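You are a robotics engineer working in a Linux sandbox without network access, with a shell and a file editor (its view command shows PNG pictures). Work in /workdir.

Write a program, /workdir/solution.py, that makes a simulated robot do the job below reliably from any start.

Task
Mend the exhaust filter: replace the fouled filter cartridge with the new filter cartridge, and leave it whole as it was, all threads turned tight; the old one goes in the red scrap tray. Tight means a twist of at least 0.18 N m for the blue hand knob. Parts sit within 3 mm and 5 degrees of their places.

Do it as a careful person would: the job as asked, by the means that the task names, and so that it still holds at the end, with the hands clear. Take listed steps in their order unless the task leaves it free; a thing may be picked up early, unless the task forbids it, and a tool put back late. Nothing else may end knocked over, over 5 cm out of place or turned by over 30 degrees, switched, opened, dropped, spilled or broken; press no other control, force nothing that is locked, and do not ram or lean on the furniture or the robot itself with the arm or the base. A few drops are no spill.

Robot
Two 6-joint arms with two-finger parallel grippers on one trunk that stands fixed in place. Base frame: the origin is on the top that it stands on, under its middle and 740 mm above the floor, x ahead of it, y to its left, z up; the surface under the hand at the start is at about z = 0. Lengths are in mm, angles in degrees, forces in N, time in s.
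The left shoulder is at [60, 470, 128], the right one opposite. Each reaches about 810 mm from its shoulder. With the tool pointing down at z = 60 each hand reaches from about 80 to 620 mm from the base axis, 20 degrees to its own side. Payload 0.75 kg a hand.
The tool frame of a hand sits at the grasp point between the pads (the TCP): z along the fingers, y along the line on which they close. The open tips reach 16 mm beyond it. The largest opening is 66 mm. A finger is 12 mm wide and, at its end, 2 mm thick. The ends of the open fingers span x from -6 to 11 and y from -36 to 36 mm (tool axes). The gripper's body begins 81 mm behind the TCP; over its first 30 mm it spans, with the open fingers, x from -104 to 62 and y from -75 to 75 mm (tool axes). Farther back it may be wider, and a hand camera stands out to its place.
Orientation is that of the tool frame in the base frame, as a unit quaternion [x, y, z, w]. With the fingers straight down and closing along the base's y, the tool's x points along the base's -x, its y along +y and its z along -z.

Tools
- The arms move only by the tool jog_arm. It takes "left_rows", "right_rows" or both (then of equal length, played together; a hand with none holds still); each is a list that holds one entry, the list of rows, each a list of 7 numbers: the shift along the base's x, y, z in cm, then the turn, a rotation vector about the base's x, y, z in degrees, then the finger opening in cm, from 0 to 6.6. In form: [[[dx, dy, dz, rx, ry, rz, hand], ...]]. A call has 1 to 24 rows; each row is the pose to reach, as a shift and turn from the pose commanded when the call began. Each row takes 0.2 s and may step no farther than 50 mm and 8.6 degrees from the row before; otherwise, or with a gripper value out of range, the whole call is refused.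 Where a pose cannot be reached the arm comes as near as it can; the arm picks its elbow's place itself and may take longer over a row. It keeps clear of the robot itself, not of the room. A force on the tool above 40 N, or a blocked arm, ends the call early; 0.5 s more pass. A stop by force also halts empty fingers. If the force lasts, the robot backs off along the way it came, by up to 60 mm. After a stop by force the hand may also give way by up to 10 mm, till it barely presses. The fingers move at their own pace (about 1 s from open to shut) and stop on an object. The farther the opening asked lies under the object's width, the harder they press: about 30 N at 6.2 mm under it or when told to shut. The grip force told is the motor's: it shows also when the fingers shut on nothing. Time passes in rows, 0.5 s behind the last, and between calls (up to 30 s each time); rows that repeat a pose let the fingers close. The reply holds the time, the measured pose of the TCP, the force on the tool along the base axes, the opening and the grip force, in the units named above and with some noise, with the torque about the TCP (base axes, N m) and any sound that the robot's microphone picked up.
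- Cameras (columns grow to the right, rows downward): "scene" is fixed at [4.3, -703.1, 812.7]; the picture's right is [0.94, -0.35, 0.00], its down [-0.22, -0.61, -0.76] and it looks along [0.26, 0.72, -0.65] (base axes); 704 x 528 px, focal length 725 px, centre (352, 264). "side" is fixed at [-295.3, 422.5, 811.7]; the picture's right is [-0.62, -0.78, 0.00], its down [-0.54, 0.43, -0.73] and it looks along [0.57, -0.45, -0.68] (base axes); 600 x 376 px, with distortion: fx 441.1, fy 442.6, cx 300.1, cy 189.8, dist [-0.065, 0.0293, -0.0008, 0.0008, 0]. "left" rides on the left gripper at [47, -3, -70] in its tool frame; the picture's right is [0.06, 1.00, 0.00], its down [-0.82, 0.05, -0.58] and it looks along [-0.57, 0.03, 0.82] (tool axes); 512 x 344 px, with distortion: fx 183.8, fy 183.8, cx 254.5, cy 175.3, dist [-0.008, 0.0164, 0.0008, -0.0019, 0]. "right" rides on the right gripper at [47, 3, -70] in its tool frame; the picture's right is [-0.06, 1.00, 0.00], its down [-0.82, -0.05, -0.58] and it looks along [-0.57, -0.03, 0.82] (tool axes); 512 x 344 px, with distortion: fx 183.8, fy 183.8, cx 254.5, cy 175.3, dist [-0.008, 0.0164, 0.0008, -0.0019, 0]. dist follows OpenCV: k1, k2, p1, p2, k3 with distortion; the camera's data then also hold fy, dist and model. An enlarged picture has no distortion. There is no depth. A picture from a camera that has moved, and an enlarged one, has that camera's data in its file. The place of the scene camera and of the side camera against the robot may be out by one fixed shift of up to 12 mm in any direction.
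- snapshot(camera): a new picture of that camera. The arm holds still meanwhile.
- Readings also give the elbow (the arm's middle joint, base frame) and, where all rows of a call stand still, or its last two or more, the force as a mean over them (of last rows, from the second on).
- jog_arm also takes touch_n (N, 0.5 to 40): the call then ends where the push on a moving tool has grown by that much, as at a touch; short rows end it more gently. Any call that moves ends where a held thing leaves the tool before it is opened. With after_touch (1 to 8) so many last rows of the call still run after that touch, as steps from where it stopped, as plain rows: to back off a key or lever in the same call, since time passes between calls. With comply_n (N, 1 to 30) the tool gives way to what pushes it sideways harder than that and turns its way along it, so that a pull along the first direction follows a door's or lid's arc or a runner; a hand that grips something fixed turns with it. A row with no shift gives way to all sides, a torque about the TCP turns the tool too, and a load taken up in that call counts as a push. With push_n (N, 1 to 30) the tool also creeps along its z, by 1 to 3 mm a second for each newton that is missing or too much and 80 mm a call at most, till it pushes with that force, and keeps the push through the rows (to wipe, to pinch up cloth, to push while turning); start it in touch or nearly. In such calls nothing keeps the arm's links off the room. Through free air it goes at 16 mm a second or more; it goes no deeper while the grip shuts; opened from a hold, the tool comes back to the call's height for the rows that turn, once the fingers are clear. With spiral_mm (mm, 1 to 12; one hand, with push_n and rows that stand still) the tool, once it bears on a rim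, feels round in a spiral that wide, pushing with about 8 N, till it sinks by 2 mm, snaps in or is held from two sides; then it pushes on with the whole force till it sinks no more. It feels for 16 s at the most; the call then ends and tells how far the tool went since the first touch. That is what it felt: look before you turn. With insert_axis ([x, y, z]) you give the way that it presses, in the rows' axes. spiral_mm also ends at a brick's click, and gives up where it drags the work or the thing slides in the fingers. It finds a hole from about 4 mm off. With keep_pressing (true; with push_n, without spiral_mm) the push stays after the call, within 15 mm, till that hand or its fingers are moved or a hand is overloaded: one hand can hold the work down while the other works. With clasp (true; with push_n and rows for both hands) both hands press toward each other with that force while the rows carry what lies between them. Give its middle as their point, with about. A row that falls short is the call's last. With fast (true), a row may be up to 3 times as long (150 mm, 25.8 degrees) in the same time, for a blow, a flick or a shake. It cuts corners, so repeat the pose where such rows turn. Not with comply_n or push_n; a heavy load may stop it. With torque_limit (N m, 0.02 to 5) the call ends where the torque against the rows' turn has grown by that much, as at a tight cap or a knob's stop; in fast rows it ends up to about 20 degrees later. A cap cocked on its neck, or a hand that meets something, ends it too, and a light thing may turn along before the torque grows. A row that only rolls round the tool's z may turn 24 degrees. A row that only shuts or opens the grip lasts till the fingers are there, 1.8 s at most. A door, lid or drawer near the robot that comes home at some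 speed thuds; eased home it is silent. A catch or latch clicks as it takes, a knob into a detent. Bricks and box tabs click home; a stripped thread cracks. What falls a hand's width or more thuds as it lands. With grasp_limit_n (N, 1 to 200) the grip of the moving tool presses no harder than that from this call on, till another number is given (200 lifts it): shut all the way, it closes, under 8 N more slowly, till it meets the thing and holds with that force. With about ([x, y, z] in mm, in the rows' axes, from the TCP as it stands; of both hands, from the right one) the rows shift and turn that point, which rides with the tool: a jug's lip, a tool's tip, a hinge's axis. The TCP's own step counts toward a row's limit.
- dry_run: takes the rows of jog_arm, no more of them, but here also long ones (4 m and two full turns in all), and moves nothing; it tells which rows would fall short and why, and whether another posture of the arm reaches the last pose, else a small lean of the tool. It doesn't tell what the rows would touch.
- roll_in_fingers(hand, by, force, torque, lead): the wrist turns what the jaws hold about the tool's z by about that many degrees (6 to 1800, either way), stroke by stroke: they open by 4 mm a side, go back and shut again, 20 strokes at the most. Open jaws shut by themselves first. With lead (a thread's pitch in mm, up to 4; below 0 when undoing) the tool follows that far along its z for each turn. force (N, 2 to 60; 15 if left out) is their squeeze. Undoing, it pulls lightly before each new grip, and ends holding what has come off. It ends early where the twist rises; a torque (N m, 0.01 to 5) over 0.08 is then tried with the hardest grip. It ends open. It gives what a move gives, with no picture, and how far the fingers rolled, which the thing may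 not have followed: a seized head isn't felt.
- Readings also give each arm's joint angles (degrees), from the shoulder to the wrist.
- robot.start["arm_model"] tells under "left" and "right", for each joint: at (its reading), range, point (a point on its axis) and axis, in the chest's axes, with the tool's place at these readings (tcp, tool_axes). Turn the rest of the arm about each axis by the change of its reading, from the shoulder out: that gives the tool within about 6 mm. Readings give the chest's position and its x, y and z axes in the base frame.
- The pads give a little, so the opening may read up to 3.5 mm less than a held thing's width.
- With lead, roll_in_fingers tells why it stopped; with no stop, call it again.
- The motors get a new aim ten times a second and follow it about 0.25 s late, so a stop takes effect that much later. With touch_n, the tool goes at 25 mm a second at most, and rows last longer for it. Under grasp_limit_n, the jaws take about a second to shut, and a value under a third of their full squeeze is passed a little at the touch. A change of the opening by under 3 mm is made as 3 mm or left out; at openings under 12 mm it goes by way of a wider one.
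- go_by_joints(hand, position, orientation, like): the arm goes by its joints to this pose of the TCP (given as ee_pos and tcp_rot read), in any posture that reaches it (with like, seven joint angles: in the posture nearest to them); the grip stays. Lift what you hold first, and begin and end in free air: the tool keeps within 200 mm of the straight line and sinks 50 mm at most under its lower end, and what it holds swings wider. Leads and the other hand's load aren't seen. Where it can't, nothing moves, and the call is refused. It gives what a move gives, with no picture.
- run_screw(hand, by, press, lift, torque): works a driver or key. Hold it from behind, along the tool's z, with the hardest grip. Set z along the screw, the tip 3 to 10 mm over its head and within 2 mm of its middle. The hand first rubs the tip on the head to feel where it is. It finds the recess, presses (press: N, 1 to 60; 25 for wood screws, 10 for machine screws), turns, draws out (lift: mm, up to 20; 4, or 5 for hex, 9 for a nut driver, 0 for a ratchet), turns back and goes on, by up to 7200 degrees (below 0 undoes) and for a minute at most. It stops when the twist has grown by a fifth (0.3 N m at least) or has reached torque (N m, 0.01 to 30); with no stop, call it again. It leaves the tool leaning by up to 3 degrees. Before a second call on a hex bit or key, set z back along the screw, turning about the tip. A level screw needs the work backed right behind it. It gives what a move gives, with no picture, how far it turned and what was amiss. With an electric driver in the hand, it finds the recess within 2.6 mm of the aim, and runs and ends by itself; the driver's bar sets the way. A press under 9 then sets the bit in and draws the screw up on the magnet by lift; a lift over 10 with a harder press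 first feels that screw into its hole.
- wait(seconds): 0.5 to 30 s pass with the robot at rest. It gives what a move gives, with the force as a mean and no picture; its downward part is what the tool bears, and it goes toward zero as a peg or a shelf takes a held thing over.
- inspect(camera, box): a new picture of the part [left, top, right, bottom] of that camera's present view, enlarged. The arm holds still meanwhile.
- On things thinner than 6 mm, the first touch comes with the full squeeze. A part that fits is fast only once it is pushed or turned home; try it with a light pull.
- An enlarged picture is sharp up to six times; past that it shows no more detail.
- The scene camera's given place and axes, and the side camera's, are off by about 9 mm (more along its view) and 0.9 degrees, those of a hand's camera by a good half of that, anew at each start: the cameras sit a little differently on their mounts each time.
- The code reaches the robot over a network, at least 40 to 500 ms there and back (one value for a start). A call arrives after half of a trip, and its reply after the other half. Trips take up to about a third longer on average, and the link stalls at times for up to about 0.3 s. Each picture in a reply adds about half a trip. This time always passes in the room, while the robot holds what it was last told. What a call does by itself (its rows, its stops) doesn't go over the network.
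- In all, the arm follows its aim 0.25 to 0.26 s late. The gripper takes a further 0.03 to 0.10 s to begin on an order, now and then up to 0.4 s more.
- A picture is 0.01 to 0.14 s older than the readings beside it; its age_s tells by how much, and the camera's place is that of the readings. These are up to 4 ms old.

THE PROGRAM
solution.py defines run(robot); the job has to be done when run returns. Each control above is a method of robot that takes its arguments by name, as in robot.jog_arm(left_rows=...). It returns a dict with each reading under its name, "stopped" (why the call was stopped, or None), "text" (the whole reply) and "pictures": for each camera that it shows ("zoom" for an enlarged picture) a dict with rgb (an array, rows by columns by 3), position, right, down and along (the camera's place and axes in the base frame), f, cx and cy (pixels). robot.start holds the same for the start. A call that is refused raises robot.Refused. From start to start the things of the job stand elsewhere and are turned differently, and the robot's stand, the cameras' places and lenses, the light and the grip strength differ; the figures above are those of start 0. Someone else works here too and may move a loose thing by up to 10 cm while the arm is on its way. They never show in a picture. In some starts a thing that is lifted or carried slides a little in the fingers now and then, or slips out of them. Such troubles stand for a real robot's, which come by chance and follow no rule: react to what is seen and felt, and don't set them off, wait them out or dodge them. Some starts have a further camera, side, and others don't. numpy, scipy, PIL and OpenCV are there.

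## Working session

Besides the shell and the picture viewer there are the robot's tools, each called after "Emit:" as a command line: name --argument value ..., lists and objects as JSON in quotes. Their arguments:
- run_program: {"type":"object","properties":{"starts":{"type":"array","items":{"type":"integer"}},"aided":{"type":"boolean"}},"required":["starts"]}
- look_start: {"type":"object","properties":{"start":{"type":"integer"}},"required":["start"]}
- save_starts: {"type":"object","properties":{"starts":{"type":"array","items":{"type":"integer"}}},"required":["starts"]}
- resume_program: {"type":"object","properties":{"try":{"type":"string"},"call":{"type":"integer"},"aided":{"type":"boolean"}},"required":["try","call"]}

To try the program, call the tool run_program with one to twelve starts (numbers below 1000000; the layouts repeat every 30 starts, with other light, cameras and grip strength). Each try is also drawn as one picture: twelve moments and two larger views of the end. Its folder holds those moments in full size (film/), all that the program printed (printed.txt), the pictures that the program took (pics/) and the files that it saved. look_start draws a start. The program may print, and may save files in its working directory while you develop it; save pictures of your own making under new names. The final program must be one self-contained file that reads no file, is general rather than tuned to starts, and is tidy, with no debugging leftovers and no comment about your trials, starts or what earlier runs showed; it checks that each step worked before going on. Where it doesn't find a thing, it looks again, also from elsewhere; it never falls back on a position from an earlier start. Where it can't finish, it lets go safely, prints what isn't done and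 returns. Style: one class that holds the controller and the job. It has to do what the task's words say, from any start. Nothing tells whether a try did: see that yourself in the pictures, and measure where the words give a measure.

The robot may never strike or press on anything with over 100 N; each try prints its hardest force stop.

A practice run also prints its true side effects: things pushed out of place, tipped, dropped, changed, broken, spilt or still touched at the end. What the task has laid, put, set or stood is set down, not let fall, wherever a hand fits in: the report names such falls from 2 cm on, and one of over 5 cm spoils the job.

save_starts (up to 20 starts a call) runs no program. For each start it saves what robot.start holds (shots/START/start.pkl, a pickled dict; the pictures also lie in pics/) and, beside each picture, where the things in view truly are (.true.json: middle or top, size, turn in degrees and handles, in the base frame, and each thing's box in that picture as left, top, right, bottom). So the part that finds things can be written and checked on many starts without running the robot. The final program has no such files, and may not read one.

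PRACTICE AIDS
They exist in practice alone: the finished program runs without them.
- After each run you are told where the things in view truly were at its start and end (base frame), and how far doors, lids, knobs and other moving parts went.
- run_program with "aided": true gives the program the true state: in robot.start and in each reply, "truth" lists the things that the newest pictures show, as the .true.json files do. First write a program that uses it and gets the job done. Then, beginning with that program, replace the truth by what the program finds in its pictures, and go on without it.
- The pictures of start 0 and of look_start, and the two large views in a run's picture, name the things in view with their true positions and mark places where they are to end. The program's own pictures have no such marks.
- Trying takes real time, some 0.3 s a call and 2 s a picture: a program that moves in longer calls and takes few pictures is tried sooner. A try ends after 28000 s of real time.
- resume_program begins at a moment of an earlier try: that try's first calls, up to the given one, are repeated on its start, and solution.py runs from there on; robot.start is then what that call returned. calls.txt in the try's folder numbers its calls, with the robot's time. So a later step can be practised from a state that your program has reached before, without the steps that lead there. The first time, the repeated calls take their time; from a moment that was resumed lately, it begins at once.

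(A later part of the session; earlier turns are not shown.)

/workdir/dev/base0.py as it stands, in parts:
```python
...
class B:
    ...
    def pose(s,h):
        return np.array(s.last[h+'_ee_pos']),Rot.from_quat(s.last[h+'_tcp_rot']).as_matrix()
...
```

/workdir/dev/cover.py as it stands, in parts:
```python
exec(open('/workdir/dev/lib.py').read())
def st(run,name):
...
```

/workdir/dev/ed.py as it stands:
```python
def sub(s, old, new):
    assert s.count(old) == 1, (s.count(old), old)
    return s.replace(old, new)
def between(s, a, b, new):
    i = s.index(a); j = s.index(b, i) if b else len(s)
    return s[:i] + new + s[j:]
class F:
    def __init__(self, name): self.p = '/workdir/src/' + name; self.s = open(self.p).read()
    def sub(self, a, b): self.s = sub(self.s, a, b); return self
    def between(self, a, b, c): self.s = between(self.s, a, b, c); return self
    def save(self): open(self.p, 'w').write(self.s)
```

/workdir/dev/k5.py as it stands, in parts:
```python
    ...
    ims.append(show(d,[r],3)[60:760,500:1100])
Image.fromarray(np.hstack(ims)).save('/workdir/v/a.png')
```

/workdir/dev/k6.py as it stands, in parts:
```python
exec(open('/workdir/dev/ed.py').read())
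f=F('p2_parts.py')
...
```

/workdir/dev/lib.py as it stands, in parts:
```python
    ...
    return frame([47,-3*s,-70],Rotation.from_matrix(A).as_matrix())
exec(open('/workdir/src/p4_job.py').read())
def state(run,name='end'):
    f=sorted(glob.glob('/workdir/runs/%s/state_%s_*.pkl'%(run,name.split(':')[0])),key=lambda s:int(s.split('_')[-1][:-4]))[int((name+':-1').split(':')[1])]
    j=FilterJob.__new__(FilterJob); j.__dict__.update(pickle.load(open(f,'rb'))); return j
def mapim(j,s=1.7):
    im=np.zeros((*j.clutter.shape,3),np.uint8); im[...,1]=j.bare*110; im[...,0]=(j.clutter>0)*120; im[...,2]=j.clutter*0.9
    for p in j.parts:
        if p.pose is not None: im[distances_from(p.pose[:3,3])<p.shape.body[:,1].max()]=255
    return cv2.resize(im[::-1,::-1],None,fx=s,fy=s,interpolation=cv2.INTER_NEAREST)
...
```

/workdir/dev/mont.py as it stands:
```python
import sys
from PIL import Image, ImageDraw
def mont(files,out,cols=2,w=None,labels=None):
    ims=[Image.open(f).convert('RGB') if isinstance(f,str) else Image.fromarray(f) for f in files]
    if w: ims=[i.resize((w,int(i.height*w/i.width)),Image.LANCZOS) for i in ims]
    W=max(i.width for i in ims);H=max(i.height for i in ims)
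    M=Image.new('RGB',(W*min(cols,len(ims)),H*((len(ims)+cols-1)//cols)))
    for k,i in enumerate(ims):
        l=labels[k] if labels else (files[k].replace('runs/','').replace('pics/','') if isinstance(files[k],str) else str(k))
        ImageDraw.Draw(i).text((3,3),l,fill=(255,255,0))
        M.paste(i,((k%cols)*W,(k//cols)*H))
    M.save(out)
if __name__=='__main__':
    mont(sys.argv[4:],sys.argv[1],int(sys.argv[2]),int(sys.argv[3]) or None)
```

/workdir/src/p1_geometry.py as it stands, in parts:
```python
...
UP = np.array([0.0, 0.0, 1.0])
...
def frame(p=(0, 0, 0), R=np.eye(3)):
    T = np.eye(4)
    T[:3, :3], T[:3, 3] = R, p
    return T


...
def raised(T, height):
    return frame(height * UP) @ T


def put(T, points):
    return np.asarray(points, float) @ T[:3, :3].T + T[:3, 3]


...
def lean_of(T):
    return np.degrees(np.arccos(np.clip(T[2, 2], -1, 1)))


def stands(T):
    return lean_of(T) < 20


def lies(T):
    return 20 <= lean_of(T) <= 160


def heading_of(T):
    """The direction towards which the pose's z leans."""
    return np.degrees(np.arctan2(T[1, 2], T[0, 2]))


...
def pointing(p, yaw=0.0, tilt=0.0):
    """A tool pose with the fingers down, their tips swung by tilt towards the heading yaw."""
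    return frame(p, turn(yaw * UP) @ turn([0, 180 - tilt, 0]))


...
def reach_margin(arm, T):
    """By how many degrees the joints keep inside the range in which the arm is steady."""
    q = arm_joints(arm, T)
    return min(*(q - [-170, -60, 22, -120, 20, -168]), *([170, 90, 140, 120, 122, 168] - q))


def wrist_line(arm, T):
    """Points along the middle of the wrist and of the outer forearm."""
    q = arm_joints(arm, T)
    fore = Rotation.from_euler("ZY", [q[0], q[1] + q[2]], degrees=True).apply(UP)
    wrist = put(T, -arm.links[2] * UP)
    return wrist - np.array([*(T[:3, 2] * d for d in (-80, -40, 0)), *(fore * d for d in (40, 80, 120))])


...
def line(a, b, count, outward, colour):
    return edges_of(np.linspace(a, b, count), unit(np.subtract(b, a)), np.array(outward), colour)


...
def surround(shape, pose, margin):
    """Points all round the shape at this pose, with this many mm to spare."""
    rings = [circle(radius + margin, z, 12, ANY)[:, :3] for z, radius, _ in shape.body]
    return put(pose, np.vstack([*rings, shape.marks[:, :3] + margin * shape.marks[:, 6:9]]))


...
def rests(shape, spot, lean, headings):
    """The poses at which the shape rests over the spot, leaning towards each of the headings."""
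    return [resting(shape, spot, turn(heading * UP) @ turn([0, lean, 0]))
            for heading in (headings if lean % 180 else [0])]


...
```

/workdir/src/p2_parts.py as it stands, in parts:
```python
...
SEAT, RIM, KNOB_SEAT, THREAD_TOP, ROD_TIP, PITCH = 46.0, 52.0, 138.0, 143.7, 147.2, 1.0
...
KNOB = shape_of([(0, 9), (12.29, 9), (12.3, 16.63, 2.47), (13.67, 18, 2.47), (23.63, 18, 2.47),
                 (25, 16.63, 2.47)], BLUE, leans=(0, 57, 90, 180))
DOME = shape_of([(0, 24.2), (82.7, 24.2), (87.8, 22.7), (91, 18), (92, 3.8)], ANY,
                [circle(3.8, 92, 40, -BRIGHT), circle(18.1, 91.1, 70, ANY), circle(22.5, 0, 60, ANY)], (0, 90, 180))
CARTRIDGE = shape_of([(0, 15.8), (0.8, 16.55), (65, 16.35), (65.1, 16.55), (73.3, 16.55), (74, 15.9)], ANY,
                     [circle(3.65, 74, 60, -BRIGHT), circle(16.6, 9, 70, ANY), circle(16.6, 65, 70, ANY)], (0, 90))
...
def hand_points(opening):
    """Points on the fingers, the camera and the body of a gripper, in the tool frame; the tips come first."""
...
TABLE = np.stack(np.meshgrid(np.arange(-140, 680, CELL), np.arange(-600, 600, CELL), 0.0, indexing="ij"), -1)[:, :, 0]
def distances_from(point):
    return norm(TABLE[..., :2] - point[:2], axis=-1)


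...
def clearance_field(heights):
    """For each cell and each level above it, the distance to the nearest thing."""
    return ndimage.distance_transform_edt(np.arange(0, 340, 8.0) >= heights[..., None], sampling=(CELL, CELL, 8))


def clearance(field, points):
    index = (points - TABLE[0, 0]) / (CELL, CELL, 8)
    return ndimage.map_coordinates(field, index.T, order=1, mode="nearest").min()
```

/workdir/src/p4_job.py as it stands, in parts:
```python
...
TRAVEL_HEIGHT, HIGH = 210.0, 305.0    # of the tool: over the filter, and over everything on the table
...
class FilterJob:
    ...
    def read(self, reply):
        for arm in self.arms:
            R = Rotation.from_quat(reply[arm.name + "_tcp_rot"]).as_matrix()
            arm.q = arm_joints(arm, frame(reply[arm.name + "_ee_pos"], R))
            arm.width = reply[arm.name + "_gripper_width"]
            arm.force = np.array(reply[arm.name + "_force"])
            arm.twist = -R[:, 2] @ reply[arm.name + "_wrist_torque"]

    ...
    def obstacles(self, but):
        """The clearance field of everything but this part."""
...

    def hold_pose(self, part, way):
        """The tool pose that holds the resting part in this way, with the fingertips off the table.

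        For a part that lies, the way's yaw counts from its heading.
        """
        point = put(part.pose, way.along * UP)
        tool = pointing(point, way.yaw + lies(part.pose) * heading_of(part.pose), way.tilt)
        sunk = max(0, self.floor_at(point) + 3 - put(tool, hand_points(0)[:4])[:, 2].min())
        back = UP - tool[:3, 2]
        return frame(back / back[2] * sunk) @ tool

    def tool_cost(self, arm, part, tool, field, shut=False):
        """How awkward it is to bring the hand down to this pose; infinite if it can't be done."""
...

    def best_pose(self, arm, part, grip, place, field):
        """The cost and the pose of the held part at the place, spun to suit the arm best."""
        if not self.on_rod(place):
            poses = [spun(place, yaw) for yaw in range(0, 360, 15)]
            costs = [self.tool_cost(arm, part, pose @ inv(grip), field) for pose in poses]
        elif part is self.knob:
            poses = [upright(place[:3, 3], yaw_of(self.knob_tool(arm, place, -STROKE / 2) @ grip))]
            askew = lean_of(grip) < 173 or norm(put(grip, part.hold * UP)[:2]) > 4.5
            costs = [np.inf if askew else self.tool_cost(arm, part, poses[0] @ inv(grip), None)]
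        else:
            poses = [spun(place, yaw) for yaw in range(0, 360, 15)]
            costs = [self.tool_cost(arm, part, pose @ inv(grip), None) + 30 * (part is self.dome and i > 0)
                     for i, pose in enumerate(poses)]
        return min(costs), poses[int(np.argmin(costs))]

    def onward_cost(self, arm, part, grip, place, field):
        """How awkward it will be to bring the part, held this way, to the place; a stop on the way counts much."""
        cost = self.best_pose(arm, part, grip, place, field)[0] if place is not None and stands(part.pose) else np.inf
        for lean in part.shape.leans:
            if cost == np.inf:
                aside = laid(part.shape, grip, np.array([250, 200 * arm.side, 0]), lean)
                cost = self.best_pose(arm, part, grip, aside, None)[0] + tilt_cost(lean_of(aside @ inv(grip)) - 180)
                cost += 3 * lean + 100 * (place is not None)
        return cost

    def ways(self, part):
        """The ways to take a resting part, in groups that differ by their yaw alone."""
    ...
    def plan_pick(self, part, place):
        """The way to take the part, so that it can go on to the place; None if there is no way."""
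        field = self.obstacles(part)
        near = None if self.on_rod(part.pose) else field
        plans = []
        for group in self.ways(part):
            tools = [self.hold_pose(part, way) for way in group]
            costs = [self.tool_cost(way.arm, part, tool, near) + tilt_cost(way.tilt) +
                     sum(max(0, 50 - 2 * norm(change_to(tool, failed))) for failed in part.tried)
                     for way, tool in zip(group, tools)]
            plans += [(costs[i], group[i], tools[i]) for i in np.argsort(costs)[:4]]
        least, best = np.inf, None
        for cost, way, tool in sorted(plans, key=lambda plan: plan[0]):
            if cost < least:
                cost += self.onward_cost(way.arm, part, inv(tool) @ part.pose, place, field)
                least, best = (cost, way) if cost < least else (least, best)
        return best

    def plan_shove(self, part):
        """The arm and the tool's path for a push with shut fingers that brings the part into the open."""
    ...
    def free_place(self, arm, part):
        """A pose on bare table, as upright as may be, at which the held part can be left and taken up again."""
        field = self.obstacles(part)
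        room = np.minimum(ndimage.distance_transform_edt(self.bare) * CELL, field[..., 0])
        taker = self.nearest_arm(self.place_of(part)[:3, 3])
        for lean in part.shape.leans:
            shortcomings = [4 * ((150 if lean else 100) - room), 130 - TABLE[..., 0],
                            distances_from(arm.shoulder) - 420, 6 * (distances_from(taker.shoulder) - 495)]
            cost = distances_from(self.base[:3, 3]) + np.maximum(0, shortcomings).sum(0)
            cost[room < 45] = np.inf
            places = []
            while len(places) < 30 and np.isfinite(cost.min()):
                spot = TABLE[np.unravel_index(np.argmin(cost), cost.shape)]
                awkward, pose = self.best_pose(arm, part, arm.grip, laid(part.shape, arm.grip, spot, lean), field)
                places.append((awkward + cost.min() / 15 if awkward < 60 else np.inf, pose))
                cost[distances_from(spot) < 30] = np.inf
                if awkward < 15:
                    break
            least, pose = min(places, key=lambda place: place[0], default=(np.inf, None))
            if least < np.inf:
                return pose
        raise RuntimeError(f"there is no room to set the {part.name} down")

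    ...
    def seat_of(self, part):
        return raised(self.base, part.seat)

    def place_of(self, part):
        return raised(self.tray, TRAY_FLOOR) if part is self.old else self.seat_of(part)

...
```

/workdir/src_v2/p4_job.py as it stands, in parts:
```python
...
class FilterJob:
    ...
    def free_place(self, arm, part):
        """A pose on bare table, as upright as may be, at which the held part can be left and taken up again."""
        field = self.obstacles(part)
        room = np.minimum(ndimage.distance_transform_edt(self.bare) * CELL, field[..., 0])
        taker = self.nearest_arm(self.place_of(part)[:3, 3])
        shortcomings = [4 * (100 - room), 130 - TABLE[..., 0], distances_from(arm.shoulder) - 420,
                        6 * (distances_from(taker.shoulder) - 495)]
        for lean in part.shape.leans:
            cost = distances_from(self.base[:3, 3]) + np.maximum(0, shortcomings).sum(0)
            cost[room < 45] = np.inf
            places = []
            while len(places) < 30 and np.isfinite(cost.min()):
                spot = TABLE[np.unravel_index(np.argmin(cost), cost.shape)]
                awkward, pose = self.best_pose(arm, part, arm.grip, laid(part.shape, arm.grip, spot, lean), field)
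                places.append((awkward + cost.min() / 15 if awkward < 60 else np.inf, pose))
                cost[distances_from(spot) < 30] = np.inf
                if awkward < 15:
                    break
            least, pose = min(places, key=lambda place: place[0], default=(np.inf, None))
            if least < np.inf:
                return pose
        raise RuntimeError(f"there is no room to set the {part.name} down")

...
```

```bash
cd /workdir; ./L 029_start5 | sed -n '/DROP new/,$p' | grep -v 'settle\|press' | grep -v '^  v.*sup 0.[0-4]' | head -90; echo; ./L 029_start48 | sed -n '/dome has slipped/,$p' | grep -v '^  v.*sup 0.[0-4]' | grep -v 'settle\|press\|CARTR' | cut -c1-130 | head -90
```

```text
DROP new cartridge [ 149.86 -206.96   54.32]
RECOVER LookupError('dropped new cartridge') 275
LOCATE new cartridge 275
  v63 CARTRIDGE sup 0.72 sh 1.00 d [ 26.  -19.8  -5. ] at [ 248.7 -275.3   10.1] lean 87.6
  v63 CARTRIDGE sup 0.93 sh 1.00 d [ 23.9 -18.7   0.4] at [ 188.7 -228.1   16.5] lean 89.3
  located [ 217.62 -251.16   16.98] lean 89 heading -39 low 0.0 cpu 6.7
PICK  call 279 t 680 new cartridge
  plan new cartridge right 19.0 [ 217.62 -251.16   16.98] lean 89 tilt 6 yaw 0 cpu 1.1
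  v64 CARTRIDGE sup 0.77 sh 1.00 d [0.4 0.8 0.3] at [ 189.2 -227.2   16.9] lean 89.4
  v65 CARTRIDGE sup 0.82 sh 1.00 d [ 0.2 -0.1 -0.1] at [ 189.4 -227.3   16.7] lean 89.3
  width 29.8
  v66 CARTRIDGE sup 0.71 sh 1.00 d [ 0.   0.3 -0.1] at [ 188.9 -224.1  220.8] lean 90.2
SET_ASIDE  call 294 t 714 right
  set_down [ 139.  -219.8   16.6] lean 90 tool tilt 5
  v67 CARTRIDGE sup 0.75 sh 1.00 d [-0.1  0.2  0.1] at [ 135.9 -222.7   65. ] lean 89.7
  v68 CARTRIDGE sup 0.82 sh 1.00 d [ 1.6  1.  -2. ] at [ 140.2 -223.9   13. ] lean 87.4
PICK  call 304 t 733 new cartridge
  plan new cartridge right 19.0 [ 172.2  -242.37   14.64] lean 87 tilt 6 yaw 0 cpu 1.3
  v69 CARTRIDGE sup 0.68 sh 1.00 d [-1.6  0.7  2.7] at [ 138.5 -223.3   17. ] lean 89.4
  v70 CARTRIDGE sup 0.81 sh 1.00 d [ 0.3  0.1 -0.3] at [ 138.8 -223.2   16.6] lean 89.3
  width 29.2
  v71 CARTRIDGE sup 0.85 sh 1.00 d [ 0.4 -0.3  1.2] at [ 139.2 -220.1  221.5] lean 89.9
SET_ASIDE  call 315 t 756 right
  set_down [ 139.   -219.72   16.6 ] lean 90 tool tilt 6
  v72 CARTRIDGE sup 0.82 sh 1.00 d [-0.1  0.1  0.1] at [ 139.3 -219.8   64.6] lean 90.2
  v73 CARTRIDGE sup 0.77 sh 1.00 d [-0.9  0.4  0.5] at [ 137.7 -221.9   16.7] lean 89.4
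PICK  call 325 t 776 new cartridge
  plan new cartridge right 19.0 [ 169.68 -203.3    17.12] lean 89 tilt 0 yaw 0 cpu 1.3
  v74 CARTRIDGE sup 0.72 sh 1.00 d [-0.2  0.1  0.3] at [ 137.5 -221.8   17.1] lean 89.4
  v75 CARTRIDGE sup 0.81 sh 1.00 d [ 0.4  0.1 -0.3] at [ 137.8 -221.7   16.7] lean 89.4
  width 29.1
  v76 CARTRIDGE sup 0.71 sh 1.00 d [ 0.7 -1.6 -0.3] at [ 137.8 -219.8  223.3] lean 89.6
SET_ASIDE  call 336 t 799 right
  set_down [ 139.01 -219.32   16.6 ] lean 90 tool tilt 0
  v77 CARTRIDGE sup 0.72 sh 1.00 d [ 0.3 -0.1 -1.1] at [ 138.7 -219.6   65.6] lean 92.2
  v78 CARTRIDGE sup 0.80 sh 1.00 d [ 1.2 -1.7  0.6] at [ 139.1 -221.6   16.8] lean 89.4
PICK  call 346 t 817 new cartridge
  plan new cartridge right 19.0 [ 165.65 -195.89   17.18] lean 89 tilt 0 yaw 0 cpu 1.1
  v79 CARTRIDGE sup 0.76 sh 1.00 d [-0.  -0.1  0.2] at [ 139.  -221.7   17. ] lean 89.4
  v80 CARTRIDGE sup 0.85 sh 1.00 d [ 0.1  0.4 -0.1] at [ 139.1 -221.3   16.9] lean 89.4
  width 29.8
  v81 CARTRIDGE sup 0.75 sh 1.00 d [ 0.4  0.2 -0.3] at [ 141.6 -219.2  220.3] lean 89.4
SET_ASIDE  call 359 t 842 right
  set_down [ 139.01 -219.33   16.6 ] lean 90 tool tilt 1
  v82 CARTRIDGE sup 0.73 sh 1.00 d [0.4 0.2 0.1] at [ 139.  -218.5   66.1] lean 90.6
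  v83 CARTRIDGE sup 0.72 sh 1.00 d [ 1.9 -2.8  0.8] at [ 141.  -224.    17.1] lean 89.5
PICK  call 369 t 859 new cartridge
  plan new cartridge right 19.0 [ 167.3  -197.98   17.41] lean 89 tilt 0 yaw 0 cpu 1.3
  v84 CARTRIDGE sup 0.77 sh 1.00 d [ 0.2 -0.  -0.3] at [ 141.2 -224.    16.7] lean 89.4
  v85 CARTRIDGE sup 0.78 sh 1.00 d [-0.2  0.1  0.1] at [ 141.  -223.9   16.8] lean 89.4
  width 29.6
  v86 CARTRIDGE sup 0.74 sh 1.00 d [ 0.9  0.2 -0. ] at [ 142.6 -220.4  222.5] lean 89.0
SET_ASIDE  call 383 t 887 right
  set_down [ 139.01 -219.05   16.59] lean 90 tool tilt 1
  v87 CARTRIDGE sup 0.80 sh 1.00 d [ 0.2 -0.2  0.1] at [ 137.7 -219.6   66. ] lean 90.5
  v88 CARTRIDGE sup 0.83 sh 1.00 d [ 3.1 -4.1  0.6] at [ 142.2 -223.3   16.8] lean 89.4
PICK  call 394 t 906 new cartridge
  plan new cartridge right 19.0 [ 169.08 -197.83   17.17] lean 89 tilt 0 yaw 0 cpu 1.2
  v89 CARTRIDGE sup 0.71 sh 1.00 d [ 0.  -0.   0.1] at [ 142.2 -223.3   16.9] lean 89.4
  v90 CARTRIDGE sup 0.81 sh 1.00 d [ 0.3  0.  -0. ] at [ 142.5 -223.3   16.8] lean 89.4
  width 29.4
  v91 CARTRIDGE sup 0.75 sh 1.00 d [-0.2  1.1 -0.1] at [ 143.8 -221.   220.2] lean 89.1
SET_ASIDE  call 408 t 932 right
  set_down [ 139.01 -218.97   16.59] lean 90 tool tilt 1
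  v92 CARTRIDGE sup 0.75 sh 1.00 d [ 0.1 -0.2  0. ] at [ 137.6 -219.6   66.2] lean 90.4
  v93 CARTRIDGE sup 0.70 sh 1.00 d [ 3.9 -5.3  0.7] at [ 142.9 -226.3   16.9] lean 89.5
PICK  call 418 t 950 new cartridge
  plan new cartridge right 19.0 [ 169.26 -200.33   17.28] lean 89 tilt 0 yaw 0 cpu 1.2
  v94 CARTRIDGE sup 0.80 sh 1.00 d [ 0.1  0.4 -0.1] at [ 143.  -225.9   16.9] lean 89.4
  v95 CARTRIDGE sup 0.81 sh 1.00 d [ 0.  -0.3  0.2] at [ 143.  -226.2   17. ] lean 89.4
  width 29.6
  v96 CARTRIDGE sup 0.76 sh 1.00 d [ 0.2  0.9 -0.5] at [ 144.  -222.1  222.2] lean 89.0
SET_ASIDE  call 431 t 975 right
  set_down [ 139.02 -218.9    16.59] lean 90 tool tilt 0
  v97 CARTRIDGE sup 0.80 sh 1.00 d [-0.6 -0.   0.9] at [ 139.  -217.3   69.5] lean 92.9
  v98 CARTRIDGE sup 0.78 sh 1.00 d [ 2.5 -3.1  0.5] at [ 140.5 -223.8   16.8] lean 89.5
PICK  call 441 t 992 new cartridge
  plan new cartridge right 19.0 [ 167.34 -198.37   17.13] lean 89 tilt 0 yaw 0 cpu 1.1
  v99 CARTRIDGE sup 0.80 sh 1.00 d [ 0.1 -0.1  0.2] at [ 140.6 -223.9   17. ] lean 89.4
  v100 CARTRIDGE sup 0.82 sh 1.00 d [ 0.3  0.2 -0.2] at [ 140.9 -223.7   16.8] lean 89.3
  width 29.1
  v101 CARTRIDGE sup 0.77 sh 1.00 d [0.3 0.1 0.1] at [ 143.  -222.   223.5] lean 90.2
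SET_ASIDE  call 452 t 1015 right
  set_down [ 139.02 -218.7    16.59] lean 90 tool tilt 0
  v102 CARTRIDGE sup 0.78 sh 1.00 d [ 0.2 -0.3 -0.5] at [ 138.7 -219.2   65.6] lean 90.0
  v103 CARTRIDGE sup 0.75 sh 1.00 d [ 0.6 -1.3  0.6] at [ 139.5 -222.6   16.8] lean 89.4
PICK  call 462 t 1032 new cartridge
  plan new cartridge right 19.0 [ 166.52 -197.39   17.19] lean 89 tilt 0 yaw 0 cpu 0.9
  v104 CARTRIDGE sup 0.85 sh 1.00 d [0.1 0.3 0. ] at [ 139.5 -222.3   16.9] lean 89.5
  v105 CARTRIDGE sup 0.85 sh 1.00 d [ 0.3  0.1 -0.2] at [ 139.8 -222.2   16.6] lean 89.4

RECOVER LookupError('the dome has slipped') 370
LOCATE dome 371
  v88 DOME sup 0.73 sh 1.00 d [-15.3   5.2  -0.5] at [150.   19.2  27.6] lean 94.9
  v90 DOME sup 0.70 sh 1.00 d [ -3.  -17.7  -0.4] at [149.9  19.9  27.7] lean 94.8
  located [104.19  20.84  23.67] lean 95 heading 178 low -3.6 cpu 32.7
PICK  call 378 t 834 dome
  plan dome left 32.0 [104.19  20.84  23.67] lean 95 tilt -6 yaw 180 cpu 1.5
  v91 DOME sup 0.80 sh 1.00 d [ 0.1  1.  -1.1] at [150.3  20.4  22.7] lean 90.2
  v92 DOME sup 0.82 sh 1.00 d [-0.  -0.2  0.6] at [150.2  20.2  23.2] lean 90.2
  width 44.1
  v93 DOME sup 0.91 sh 0.67 d [0.  0.6 0.1] at [150.   17.1 224.2] lean 90.2
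SET_ASIDE  call 391 t 893 left
  set_down [126.    -7.98  24.2 ] lean 90 tool tilt 6
  v94 DOME sup 0.95 sh 0.68 d [ 1.2 -0.2  0.1] at [126.1  -7.   72.5] lean 89.5
  v95 DOME sup 0.64 sh 1.00 d [ 9.3 -1.3 -1.5] at [133.8  -4.2  22.6] lean 89.8
PICK  call 401 t 913 dome
  plan dome left 60 [134.14  41.81  22.74] lean 90 tilt -24 yaw 0 cpu 1.1
  v96 DOME sup 0.73 sh 0.86 d [1.9 3.5 8.2] at [135.7  -0.7  30.7] lean 89.7
  v97 DOME sup 0.56 sh 1.00 d [ 0.1  0.  -1.9] at [136.   -0.7  29. ] lean 90.0
  width 46.7
  v98 DOME sup 0.91 sh 0.62 d [ 4.3 -1.8 -5.9] at [141.1  -6.5 214.8] lean 89.2
SET_ASIDE  call 419 t 950 left
  set_down [152.  16.   0.] lean 0 tool tilt 67
  v99 DOME sup 0.91 sh 0.61 d [ 0.2  0.3 -0. ] at [153.9  20.2  39.9] lean 1.4
  v100 DOME sup 0.80 sh 0.39 d [ 0.8 -0.  -1.1] at [151.7  15.8  -1.1] lean 0.6
RECOVER LookupError('the dome is not where it was') 432
LOCATE dome 432
  v102 DOME sup 0.84 sh 1.00 d [ 1.3 -1.6 -1.5] at [152.3  13.8  -1.5] lean 0.2
  located [152.15  13.78  44.5 ] lean 0 heading 173 low -1.6 cpu 1.2
PICK  call 437 t 989 dome
  plan dome right 64 [152.15  13.78  44.5 ] lean 0 tilt 8 yaw 0 cpu 0.7
  v103 DOME sup 0.82 sh 1.00 d [ 0.5 -2.2  2. ] at [152.9  11.4   0.5] lean 0.4
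  v104 DOME sup 0.76 sh 1.00 d [-0.5  0.2  0.1] at [152.6  11.3   0.6] lean 0.4
  width 47.1
THREAD  call 449 t 1018 right
  v106 BASE sup 0.94 sh 0.59 d [-0.1  0.3 -0.8] at [283.1 -19.9  -0.8] lean 0.2
   STOP 1026: stopped in row 6 (right hand): the held thing left the tool; the commanded pose is now the measured one
   SOUND 1026 heard: thud, thud
RECOVER LookupError('the dome has slipped') 453
LOCATE dome 454
  v111 DOME sup 0.71 sh 0.74 d [ 23.7 -36.2   0.5] at [272.5 -81.1  25.6] lean 91.2
  v111 DOME sup 0.58 sh 0.78 d [ 23.7 -36.3   0.3] at [271.9  10.7  26.3] lean 92.2
  v112 DOME sup 0.80 sh 0.79 d [ 0.7 18.7 -0.8] at [357.5 -68.7  23. ] lean 89.5
  v112 DOME sup 0.87 sh 0.73 d [ 1.  17.4 -0.6] at [331.4  18.   25.1] lean 91.9
  located [344.5  -24.61  23.44] lean 89 heading 106 low -1.2 cpu 10.0
PICK  call 462 t 1034 dome
SHOVE  call 462 t 1034 dome
```

```bash
cd /workdir; cat dev/cover.py; cat > dev/k8.py <<'E'
exec(open('/workdir/dev/lib.py').read())
j=state(sys.argv[1],sys.argv[2]); part=getattr(j,sys.argv[3]); part.tried=[]
print(part.pose[:3,3],heading_of(part.pose)); field=j.obstacles(part)
for g in j.ways(part):
    for w in g:
        T=j.hold_pose(part,w); pts=put(T,hand_points(part.gape)); top=max(TRAVEL_HEIGHT,ROD_TIP+16+part.hold)-T[2,3]
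        r=(reach_margin(w.arm,T),reach_margin(w.arm,raised(T,top)))
        if min(r)>-10 and w.tilt%12==0 and w.arm.name==sys.argv[4]:
            print(w.arm.name,w.along,w.tilt,w.yaw,'reach %.0f %.0f'%r,'room %.0f %.0f'%(clearance(field,pts),clearance(field,wrist_line(w.arm,T))-50),'low %.0f'%pts[12:,2].min(),'on %.0f'%j.onward_cost(w.arm,part,inv(T)@part.pose,j.place_of(part),field))
Image.fromarray(mapim(j)).save('/workdir/v/a.png')
E
python3 dev/k8.py 029_start5 pick:9 new right
```

```text
exec(open('/workdir/dev/lib.py').read())
def st(run,name):
    j=state(run,name); j.clutter_field=clearance_field(np.maximum(j.clutter,1))
    for p,s in zip(j.parts,(KNOB,DOME,CARTRIDGE,CARTRIDGE)): p.shape=s
    return j
rng=np.random.default_rng(int(sys.argv[1])); ims=[]
for run in sys.argv[2:]:
    j=st(run,'thread:0')
    for a in j.arms: a.held=None
    j.new.pose=None
    im=mapim(j,2.5); n=bad=0
    for k in range(120):
        part=[j.knob,j.dome,j.new][k%3]; keep=part.pose
        field=j.obstacles(part)
        while True:
            spot=np.array([rng.normal(210,100),j.base[1,3]+rng.normal(0,170),0])
            lean=rng.choice([57,57,180] if part is j.knob else [90])
            pose=rests(part.shape,spot,lean,[rng.uniform(0,360)])[0]
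            if spot[0]>-60 and clearance(field,surround(part.shape,pose,0))>0.1: break
        part.pose=pose; n+=1
        ok=j.plan_pick(part,j.place_of(part)) is not None
        if not ok:
            t=time.time(); msg=''
            for _ in range(3):
                try: arm,path=j.plan_shove(part)
                except RuntimeError: msg+=' NO SHOVE'; break
                d=(path[-1]-path[0])[:3,3]; d=d*(1-14/norm(d)); part.pose=frame(d)@part.pose; msg+=' %s %s tilt %.0f'%(arm.name,d[:2].round(),180-lean_of(path[0]))
                ok=j.plan_pick(part,j.place_of(part)) is not None
                if ok: break
            bad+=not ok; print(run,part.name,spot[:2].round(),lean,round(heading_of(pose)),msg,ok,'%.1fs'%(time.time()-t))
        part.pose=keep
        def px(p): return (int((TABLE.shape[1]-1-(p[1]+600)/4)*2.5),int((TABLE.shape[0]-1-(p[0]+140)/4)*2.5))
        cv2.line(im,px(pose[:3,3]),px(put(pose,part.shape.length*UP)),(255,255,0) if ok else (255,0,0),1 if ok else 3)
    print(run,bad,'of',n); ims.append(im)
Image.fromarray(np.hstack(ims)).save('v/cover%s.png'%sys.argv[1])
[ 137.7  -221.89   16.73] 30.167521802635836
right 55 -48 0 reach 28 -3 room 0 -44 low -5 on 149
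right 55 -48 180 reach -1 20 room 27 3 low -5 on inf
right 55 -36 0 reach 39 5 room 0 -21 low 24 on 174
right 55 -36 180 reach 3 28 room 27 2 low 24 on 409
right 55 -24 0 reach 38 15 room 0 10 low 33 on 204
right 55 -24 180 reach 9 35 room 27 14 low 33 on 391
right 55 -12 0 reach 30 24 room 0 43 low 37 on 379
right 55 -12 180 reach 16 30 room 27 36 low 37 on 378
right 55 0 0 reach 23 34 room 16 66 low 39 on 370
right 55 0 180 reach 23 23 room 27 66 low 39 on 370
right 55 12 0 reach 16 42 room 27 36 low 37 on 378
right 55 12 180 reach 15 20 room 23 43 low 37 on 379
right 55 24 0 reach 9 35 room 27 13 low 33 on 391
right 55 24 180 reach 10 15 room 6 11 low 33 on 392
right 55 36 0 reach 3 27 room 28 0 low 28 on 409
right 55 36 180 reach 7 5 room 0 -22 low 28 on 175
right 55 48 0 reach -1 20 room 28 1 low 12 on 431
right 55 48 180 reach 6 -3 room 0 -44 low 12 on 150
right 19.0 -48 0 reach 33 0 room 0 -36 low -5 on 149
right 19.0 -48 180 reach -4 18 room 18 -11 low -5 on inf
right 19.0 -36 0 reach 37 8 room 0 5 low 24 on 411
right 19.0 -36 180 reach -0 25 room 19 -15 low 24 on 409
right 19.0 -24 0 reach 30 16 room 7 44 low 33 on 392
right 19.0 -24 180 reach 5 31 room 24 -8 low 33 on 391
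right 19.0 -12 0 reach 24 25 room 28 72 low 37 on 379
right 19.0 -12 180 reach 11 35 room 33 12 low 37 on 378
right 19.0 0 0 reach 17 34 room 32 39 low 39 on 370
right 19.0 0 180 reach 17 28 room 29 39 low 39 on 370
right 19.0 12 0 reach 11 37 room 35 12 low 37 on 378
right 19.0 12 180 reach 18 23 room 27 72 low 37 on 379
right 19.0 24 0 reach 5 31 room 38 -9 low 33 on 391
right 19.0 24 180 reach 12 16 room 24 44 low 33 on 392
right 19.0 36 0 reach -0 25 room 31 -17 low 28 on 409
right 19.0 36 180 reach 8 8 room 14 6 low 28 on 411
right 19.0 48 0 reach -4 18 room 27 -13 low 12 on 431
right 19.0 48 180 reach 6 0 room 0 -35 low 12 on 150
```

```bash
cd /workdir; cat > dev/k9.py <<'E'
exec(open('/workdir/dev/ed.py').read())
f=F('p4_job.py')
f.sub('''    def hold_pose(self, part, way):
        """The tool pose that holds the resting part in this way, with the fingertips off the table.
''','''    def hold_pose(self, pose, way):
        """The tool pose that holds a part, resting at the pose, in this way, with the fingertips off the table.
''')
f.sub('''        point = put(part.pose, way.along * UP)
        tool = pointing(point, way.yaw + lies(part.pose) * heading_of(part.pose), way.tilt)''','''        point = put(pose, way.along * UP)
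        tool = pointing(point, way.yaw + lies(pose) * heading_of(pose), way.tilt)''')
f.s=f.s.replace('self.hold_pose(part, way)','self.hold_pose(part.pose, way)')
f.sub('''    def best_pose(self''','''    def righting_cost(self, part, pose, field):
        """How awkward it will be to take a part that lies at this pose from over its top, so as to stand it up."""
        ways = [Record(along=part.balance, yaw=yaw, tilt=tilt) for yaw, tilt in ((0, -36), (180, 36))]
        return min(80, *(self.tool_cost(arm, part, self.hold_pose(pose, way), field)
                         for arm in self.arms for way in ways))

    def best_pose(self''')
f.sub('''            costs = [self.tool_cost(arm, part, pose @ inv(grip), field) for pose in poses]
''','''            costs = [self.tool_cost(arm, part, pose @ inv(grip), field) for pose in poses]
            if lies(place) and field is not None:
                costs = np.add(costs, [self.righting_cost(part, pose, field) for pose in poses])
''')
f.sub('''        for lean in part.shape.leans:
            shortcomings = [4 * ((150 if lean else 100) - room), 130 - TABLE[..., 0],
                            distances_from(arm.shoulder) - 420, 6 * (distances_from(taker.shoulder) - 495)]
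''','''        shortcomings = [4 * (100 - room), 130 - TABLE[..., 0], distances_from(arm.shoulder) - 420,
                        6 * (distances_from(taker.shoulder) - 495)]
        for lean in part.shape.leans:
''')
f.sub("if awkward < 60 else np.inf, pose))","if awkward < 60 + lean else np.inf, pose))")
f.save()
E
python3 dev/k9.py
cat > dev/cover.py <<'E'
exec(open('/workdir/dev/lib.py').read())
def st(run,name):
    j=state(run,name); j.clutter_field=clearance_field(np.maximum(j.clutter,1))
    for p,s in zip(j.parts,(KNOB,DOME,CARTRIDGE,CARTRIDGE)): p.shape=s; p.tried=[]
    return j
def simulate(j,part):
    msg=''
    for step in range(8):
        place=j.place_of(part); way=j.plan_pick(part,place)
        if way is None:
            try: arm,path=j.plan_shove(part)
            except RuntimeError: return False,msg+' NO SHOVE'
            d=(path[-1]-path[0])[:3,3]; d=d*(1-14/norm(d)); part.pose=frame(d)@part.pose; msg+=' shove %s'%d[:2].round(); continue
        arm=way.arm; arm.grip=inv(j.hold_pose(part.pose,way))@part.pose
        if stands(part.pose) and j.best_pose(arm,part,arm.grip,place,None)[0]<np.inf: return True,msg
        try: part.pose=j.free_place(arm,part)
        except RuntimeError: return False,msg+' NO ROOM'
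        msg+=' %s%d/%d>%d'%(arm.name[0],way.along,way.tilt,round(lean_of(part.pose)))
    return False,msg+' LOOP'
if __name__=='__main__':
  rng=np.random.default_rng(int(sys.argv[1])); ims=[]
  for run in sys.argv[3:]:
    j=st(run,'thread:0')
    for a in j.arms: a.held=None
    j.new.pose=None
    im=mapim(j,2.5); n=bad=steps=0
    for k in range(int(sys.argv[2])):
        part=[j.dome,j.knob,j.dome,j.new][k%4]; keep=part.pose
        j.new.pose=None if part is j.new else j.seat_of(j.new)
        dome=j.dome.pose
        if part is j.knob: j.dome.pose=j.seat_of(j.dome)
        field=j.obstacles(part)
        while True:
            spot=np.array([rng.normal(j.base[0,3]-25,80),j.base[1,3]+rng.normal(-30,100),0])
            lean=rng.choice([57,57,180] if part is j.knob else [90,90,90,90,90,180])
            pose=rests(part.shape,spot,lean,[rng.uniform(0,360)])[0]
            if spot[0]>-60 and clearance(field,surround(part.shape,pose,0))>0.1 and clearance(field,put(pose,np.linspace(0,part.shape.length,9)[:,None]*UP))>10: break
        part.pose=pose; n+=1; t=time.time()
        ok,msg=simulate(j,part); bad+=not ok; steps+=msg.count('>')
        if not ok or 'shove' in msg or msg.count('>')>2: print(run,part.name,(spot-j.base[:3,3])[:2].round(),lean,round(heading_of(pose)),msg,ok,'%.1fs'%(time.time()-t),flush=True)
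        part.pose=keep; j.dome.pose=dome
        def px(p): return (int((TABLE.shape[1]-1-(p[1]+600)/4)*2.5),int((TABLE.shape[0]-1-(p[0]+140)/4)*2.5))
        cv2.line(im,px(pose[:3,3]),px(put(pose,part.shape.length*UP)),(255,255,0) if ok else (255,0,0),1 if ok else 3)
    print(run,j.base[:2,3].round(),bad,'of',n,'steps',steps); ims.append(im)
  Image.fromarray(np.hstack(ims)).save('v/cover%s.png'%sys.argv[1])
E
(timeout 560 python3 dev/cover.py 1 40 029_start48 029_start47 > v/c1.txt 2>&1 &) ; timeout 560 python3 dev/cover.py 2 40 027_start69 026_start52 > v/c2.txt 2>&1; sleep 5; cat v/c1.txt v/c2.txt
```

```text
029_start48 dome [ 73. -60.] 90 -148  NO SHOVE False 1.5s
029_start48 knob [-35.  37.] 57 123  NO SHOVE False 2.9s
029_start48 new cartridge [-53.  23.] 90 -81  NO SHOVE False 2.0s
029_start48 knob [ -72. -136.] 180 0  r18/-42>90 r18/-6>57 r18/30>0 True 11.4s
029_start48 dome [-77. -54.] 90 67  shove [ -8. -44.] r32/0>90 r60/-42>0 True 6.0s
029_start48 new cartridge [-95. -22.] 90 8  NO SHOVE False 0.8s
029_start48 [283. -20.] 4 of 40 steps 54
029_start47 dome [-94.  32.] 90 33  NO SHOVE False 1.6s
029_start47 knob [-107.  -26.] 180 0  r18/48>90 r18/48>0 r22/8>0 r22/8>0 r22/8>0 r22/8>0 r22/8>0 r22/8>0 LOOP False 15.4s
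029_start47 knob [-95.  70.] 180 0  l18/48>90 r18/48>0 r22/8>0 r22/8>0 r22/8>0 r22/8>0 r22/8>0 r22/8>0 LOOP False 16.8s
029_start47 knob [-98. -68.] 57 98  r18/6>57 r18/36>0 r22/8>0 r22/8>0 r22/8>0 r22/8>0 r22/8>0 r22/8>0 LOOP False 8.7s
029_start47 dome [  13. -164.] 90 -134  NO SHOVE False 1.0s
029_start47 dome [-110.   27.] 90 -121  NO SHOVE False 1.6s
029_start47 dome [-123.   16.] 90 44  NO SHOVE False 1.5s
029_start47 new cartridge [-78.  24.] 90 139  NO SHOVE False 2.1s
029_start47 knob [-40. -40.] 57 -5  NO SHOVE False 2.9s
029_start47 knob [-105. -258.] 57 -48  NO SHOVE False 3.3s
029_start47 knob [-41. -97.] 57 -153  r18/36>0 r22/8>0 r22/8>0 r22/8>0 r22/8>0 r22/8>0 r22/8>0 r22/8>0 LOOP False 9.4s
029_start47 dome [44.  6.] 90 -87  NO SHOVE False 3.0s
029_start47 knob [ 46. 183.] 57 -161  shove [90.  0.] l18/24>0 True 5.1s
029_start47 knob [55. 97.] 180 0  l18/48>90 r18/48>0 r22/8>0 r22/8>0 r22/8>0 r22/8>0 r22/8>0 r22/8>0 LOOP False 22.9s
029_start47 [186. -69.] 13 of 40 steps 79
027_start69 knob [-38.  42.] 57 -63  shove [16. 89.] l18/12>57 r18/-24>0 True 8.9s
027_start69 dome [  81. -111.] 90 104  NO SHOVE False 1.8s
027_start69 dome [-64. -28.] 90 -39  shove [-23.  39.] NO SHOVE False 5.0s
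027_start69 knob [35. 35.] 180 0  NO SHOVE False 1.9s
027_start69 new cartridge [51. 37.] 180 0  NO SHOVE False 1.4s
027_start69 knob [ 40. -55.] 57 109  NO SHOVE False 1.9s
027_start69 [233. -25.] 5 of 40 steps 55
026_start52 knob [-86.  46.] 57 -123  shove [-23. -39.] r18/-24>0 True 4.2s
026_start52 new cartridge [92. 11.] 90 47  NO SHOVE False 1.1s
026_start52 dome [-104.  -10.] 90 80  shove [ 16. -89.] r32/0>90 r60/36>0 True 5.7s
026_start52 new cartridge [ -31. -107.] 90 -135  shove [-45.   0.] r55/0>90 r55/48>0 True 7.5s
026_start52 knob [23. 73.] 180 0  shove [ 22. -39.] NO SHOVE False 6.6s
026_start52 dome [-67.  38.] 90 -111  shove [ 8. 44.] l32/-12>90 l60/48>0 True 8.2s
026_start52 knob [120.  44.] 57 -172  NO SHOVE False 2.2s
026_start52 [ 289. -121.] 3 of 40 steps 61
```

```bash
cd /workdir; cat > dev/k10.py <<'E'
__name__='x'
exec(open('/workdir/dev/cover.py').read())
CASES=[('029_start48','dome',73,-60,90,-148),('029_start48','dome',61,-5,90,106),('029_start48','knob',-35,37,57,123),('029_start48','new',-53,23,90,-81),('029_start48','new',-95,-22,90,8),
('029_start47','dome',-94,32,90,33),('029_start47','dome',13,-164,90,-134),('029_start47','dome',-110,27,90,-121),('029_start47','new',-78,24,90,139),('029_start47','knob',-40,-40,57,-5),('029_start47','knob',-105,-258,57,-48),
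('027_start69','dome',81,-111,90,104),('027_start69','knob',35,35,180,0),('027_start69','new',51,37,180,0),('027_start69','knob',40,-55,57,109),('026_start52','new',92,11,90,47),('026_start52','knob',120,44,57,-172),('027_start69','dome',-64,-28,90,-39)]
def case(c):
    j=st(c[0],'thread:0'); part=getattr(j,c[1])
    for a in j.arms: a.held=None
    j.new.pose=j.seat_of(j.new)
    if part is j.knob: j.dome.pose=j.seat_of(j.dome)
    part.pose=rests(part.shape,j.base[:3,3]+(c[2],c[3],0),c[4],[c[5]])[0]
    return j,part
if len(sys.argv)>1 and sys.argv[1]=='map':
    ims=[]
    for c in CASES:
        j,part=case(c); f=j.obstacles(part); h=(f==0).sum(-1)*8
        im=np.dstack([np.clip(h*1.5,0,255)]*3).astype(np.uint8); im=cv2.resize(im[::-1,::-1],None,fx=2.5,fy=2.5,interpolation=0)
        def px(p): return (int((TABLE.shape[1]-1-(p[1]+600)/4)*2.5),int((TABLE.shape[0]-1-(p[0]+140)/4)*2.5))
        cv2.fillConvexPoly(im,cv2.convexHull(np.array([px(p) for p in surround(part.shape,part.pose,0)])),(255,60,60))
        x,y=px(part.pose[:3,3]); im=np.pad(im,((130,130),(130,130),(0,0)))[y:y+260,x:x+260].copy(); im[0]=im[:,0]=(0,200,0); ims.append(im)
    Image.fromarray(np.vstack([np.hstack(ims[i:i+6]) for i in (0,6,12)])).save('v/a.png')
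elif len(sys.argv)>1:
    for c in CASES[int(sys.argv[1])::2]:
        j,part=case(c); t=time.time(); print(c,*simulate(j,part),'%.0fs'%(time.time()-t),flush=True)
E
python3 dev/k10.py map
```

```text
(no output)
```

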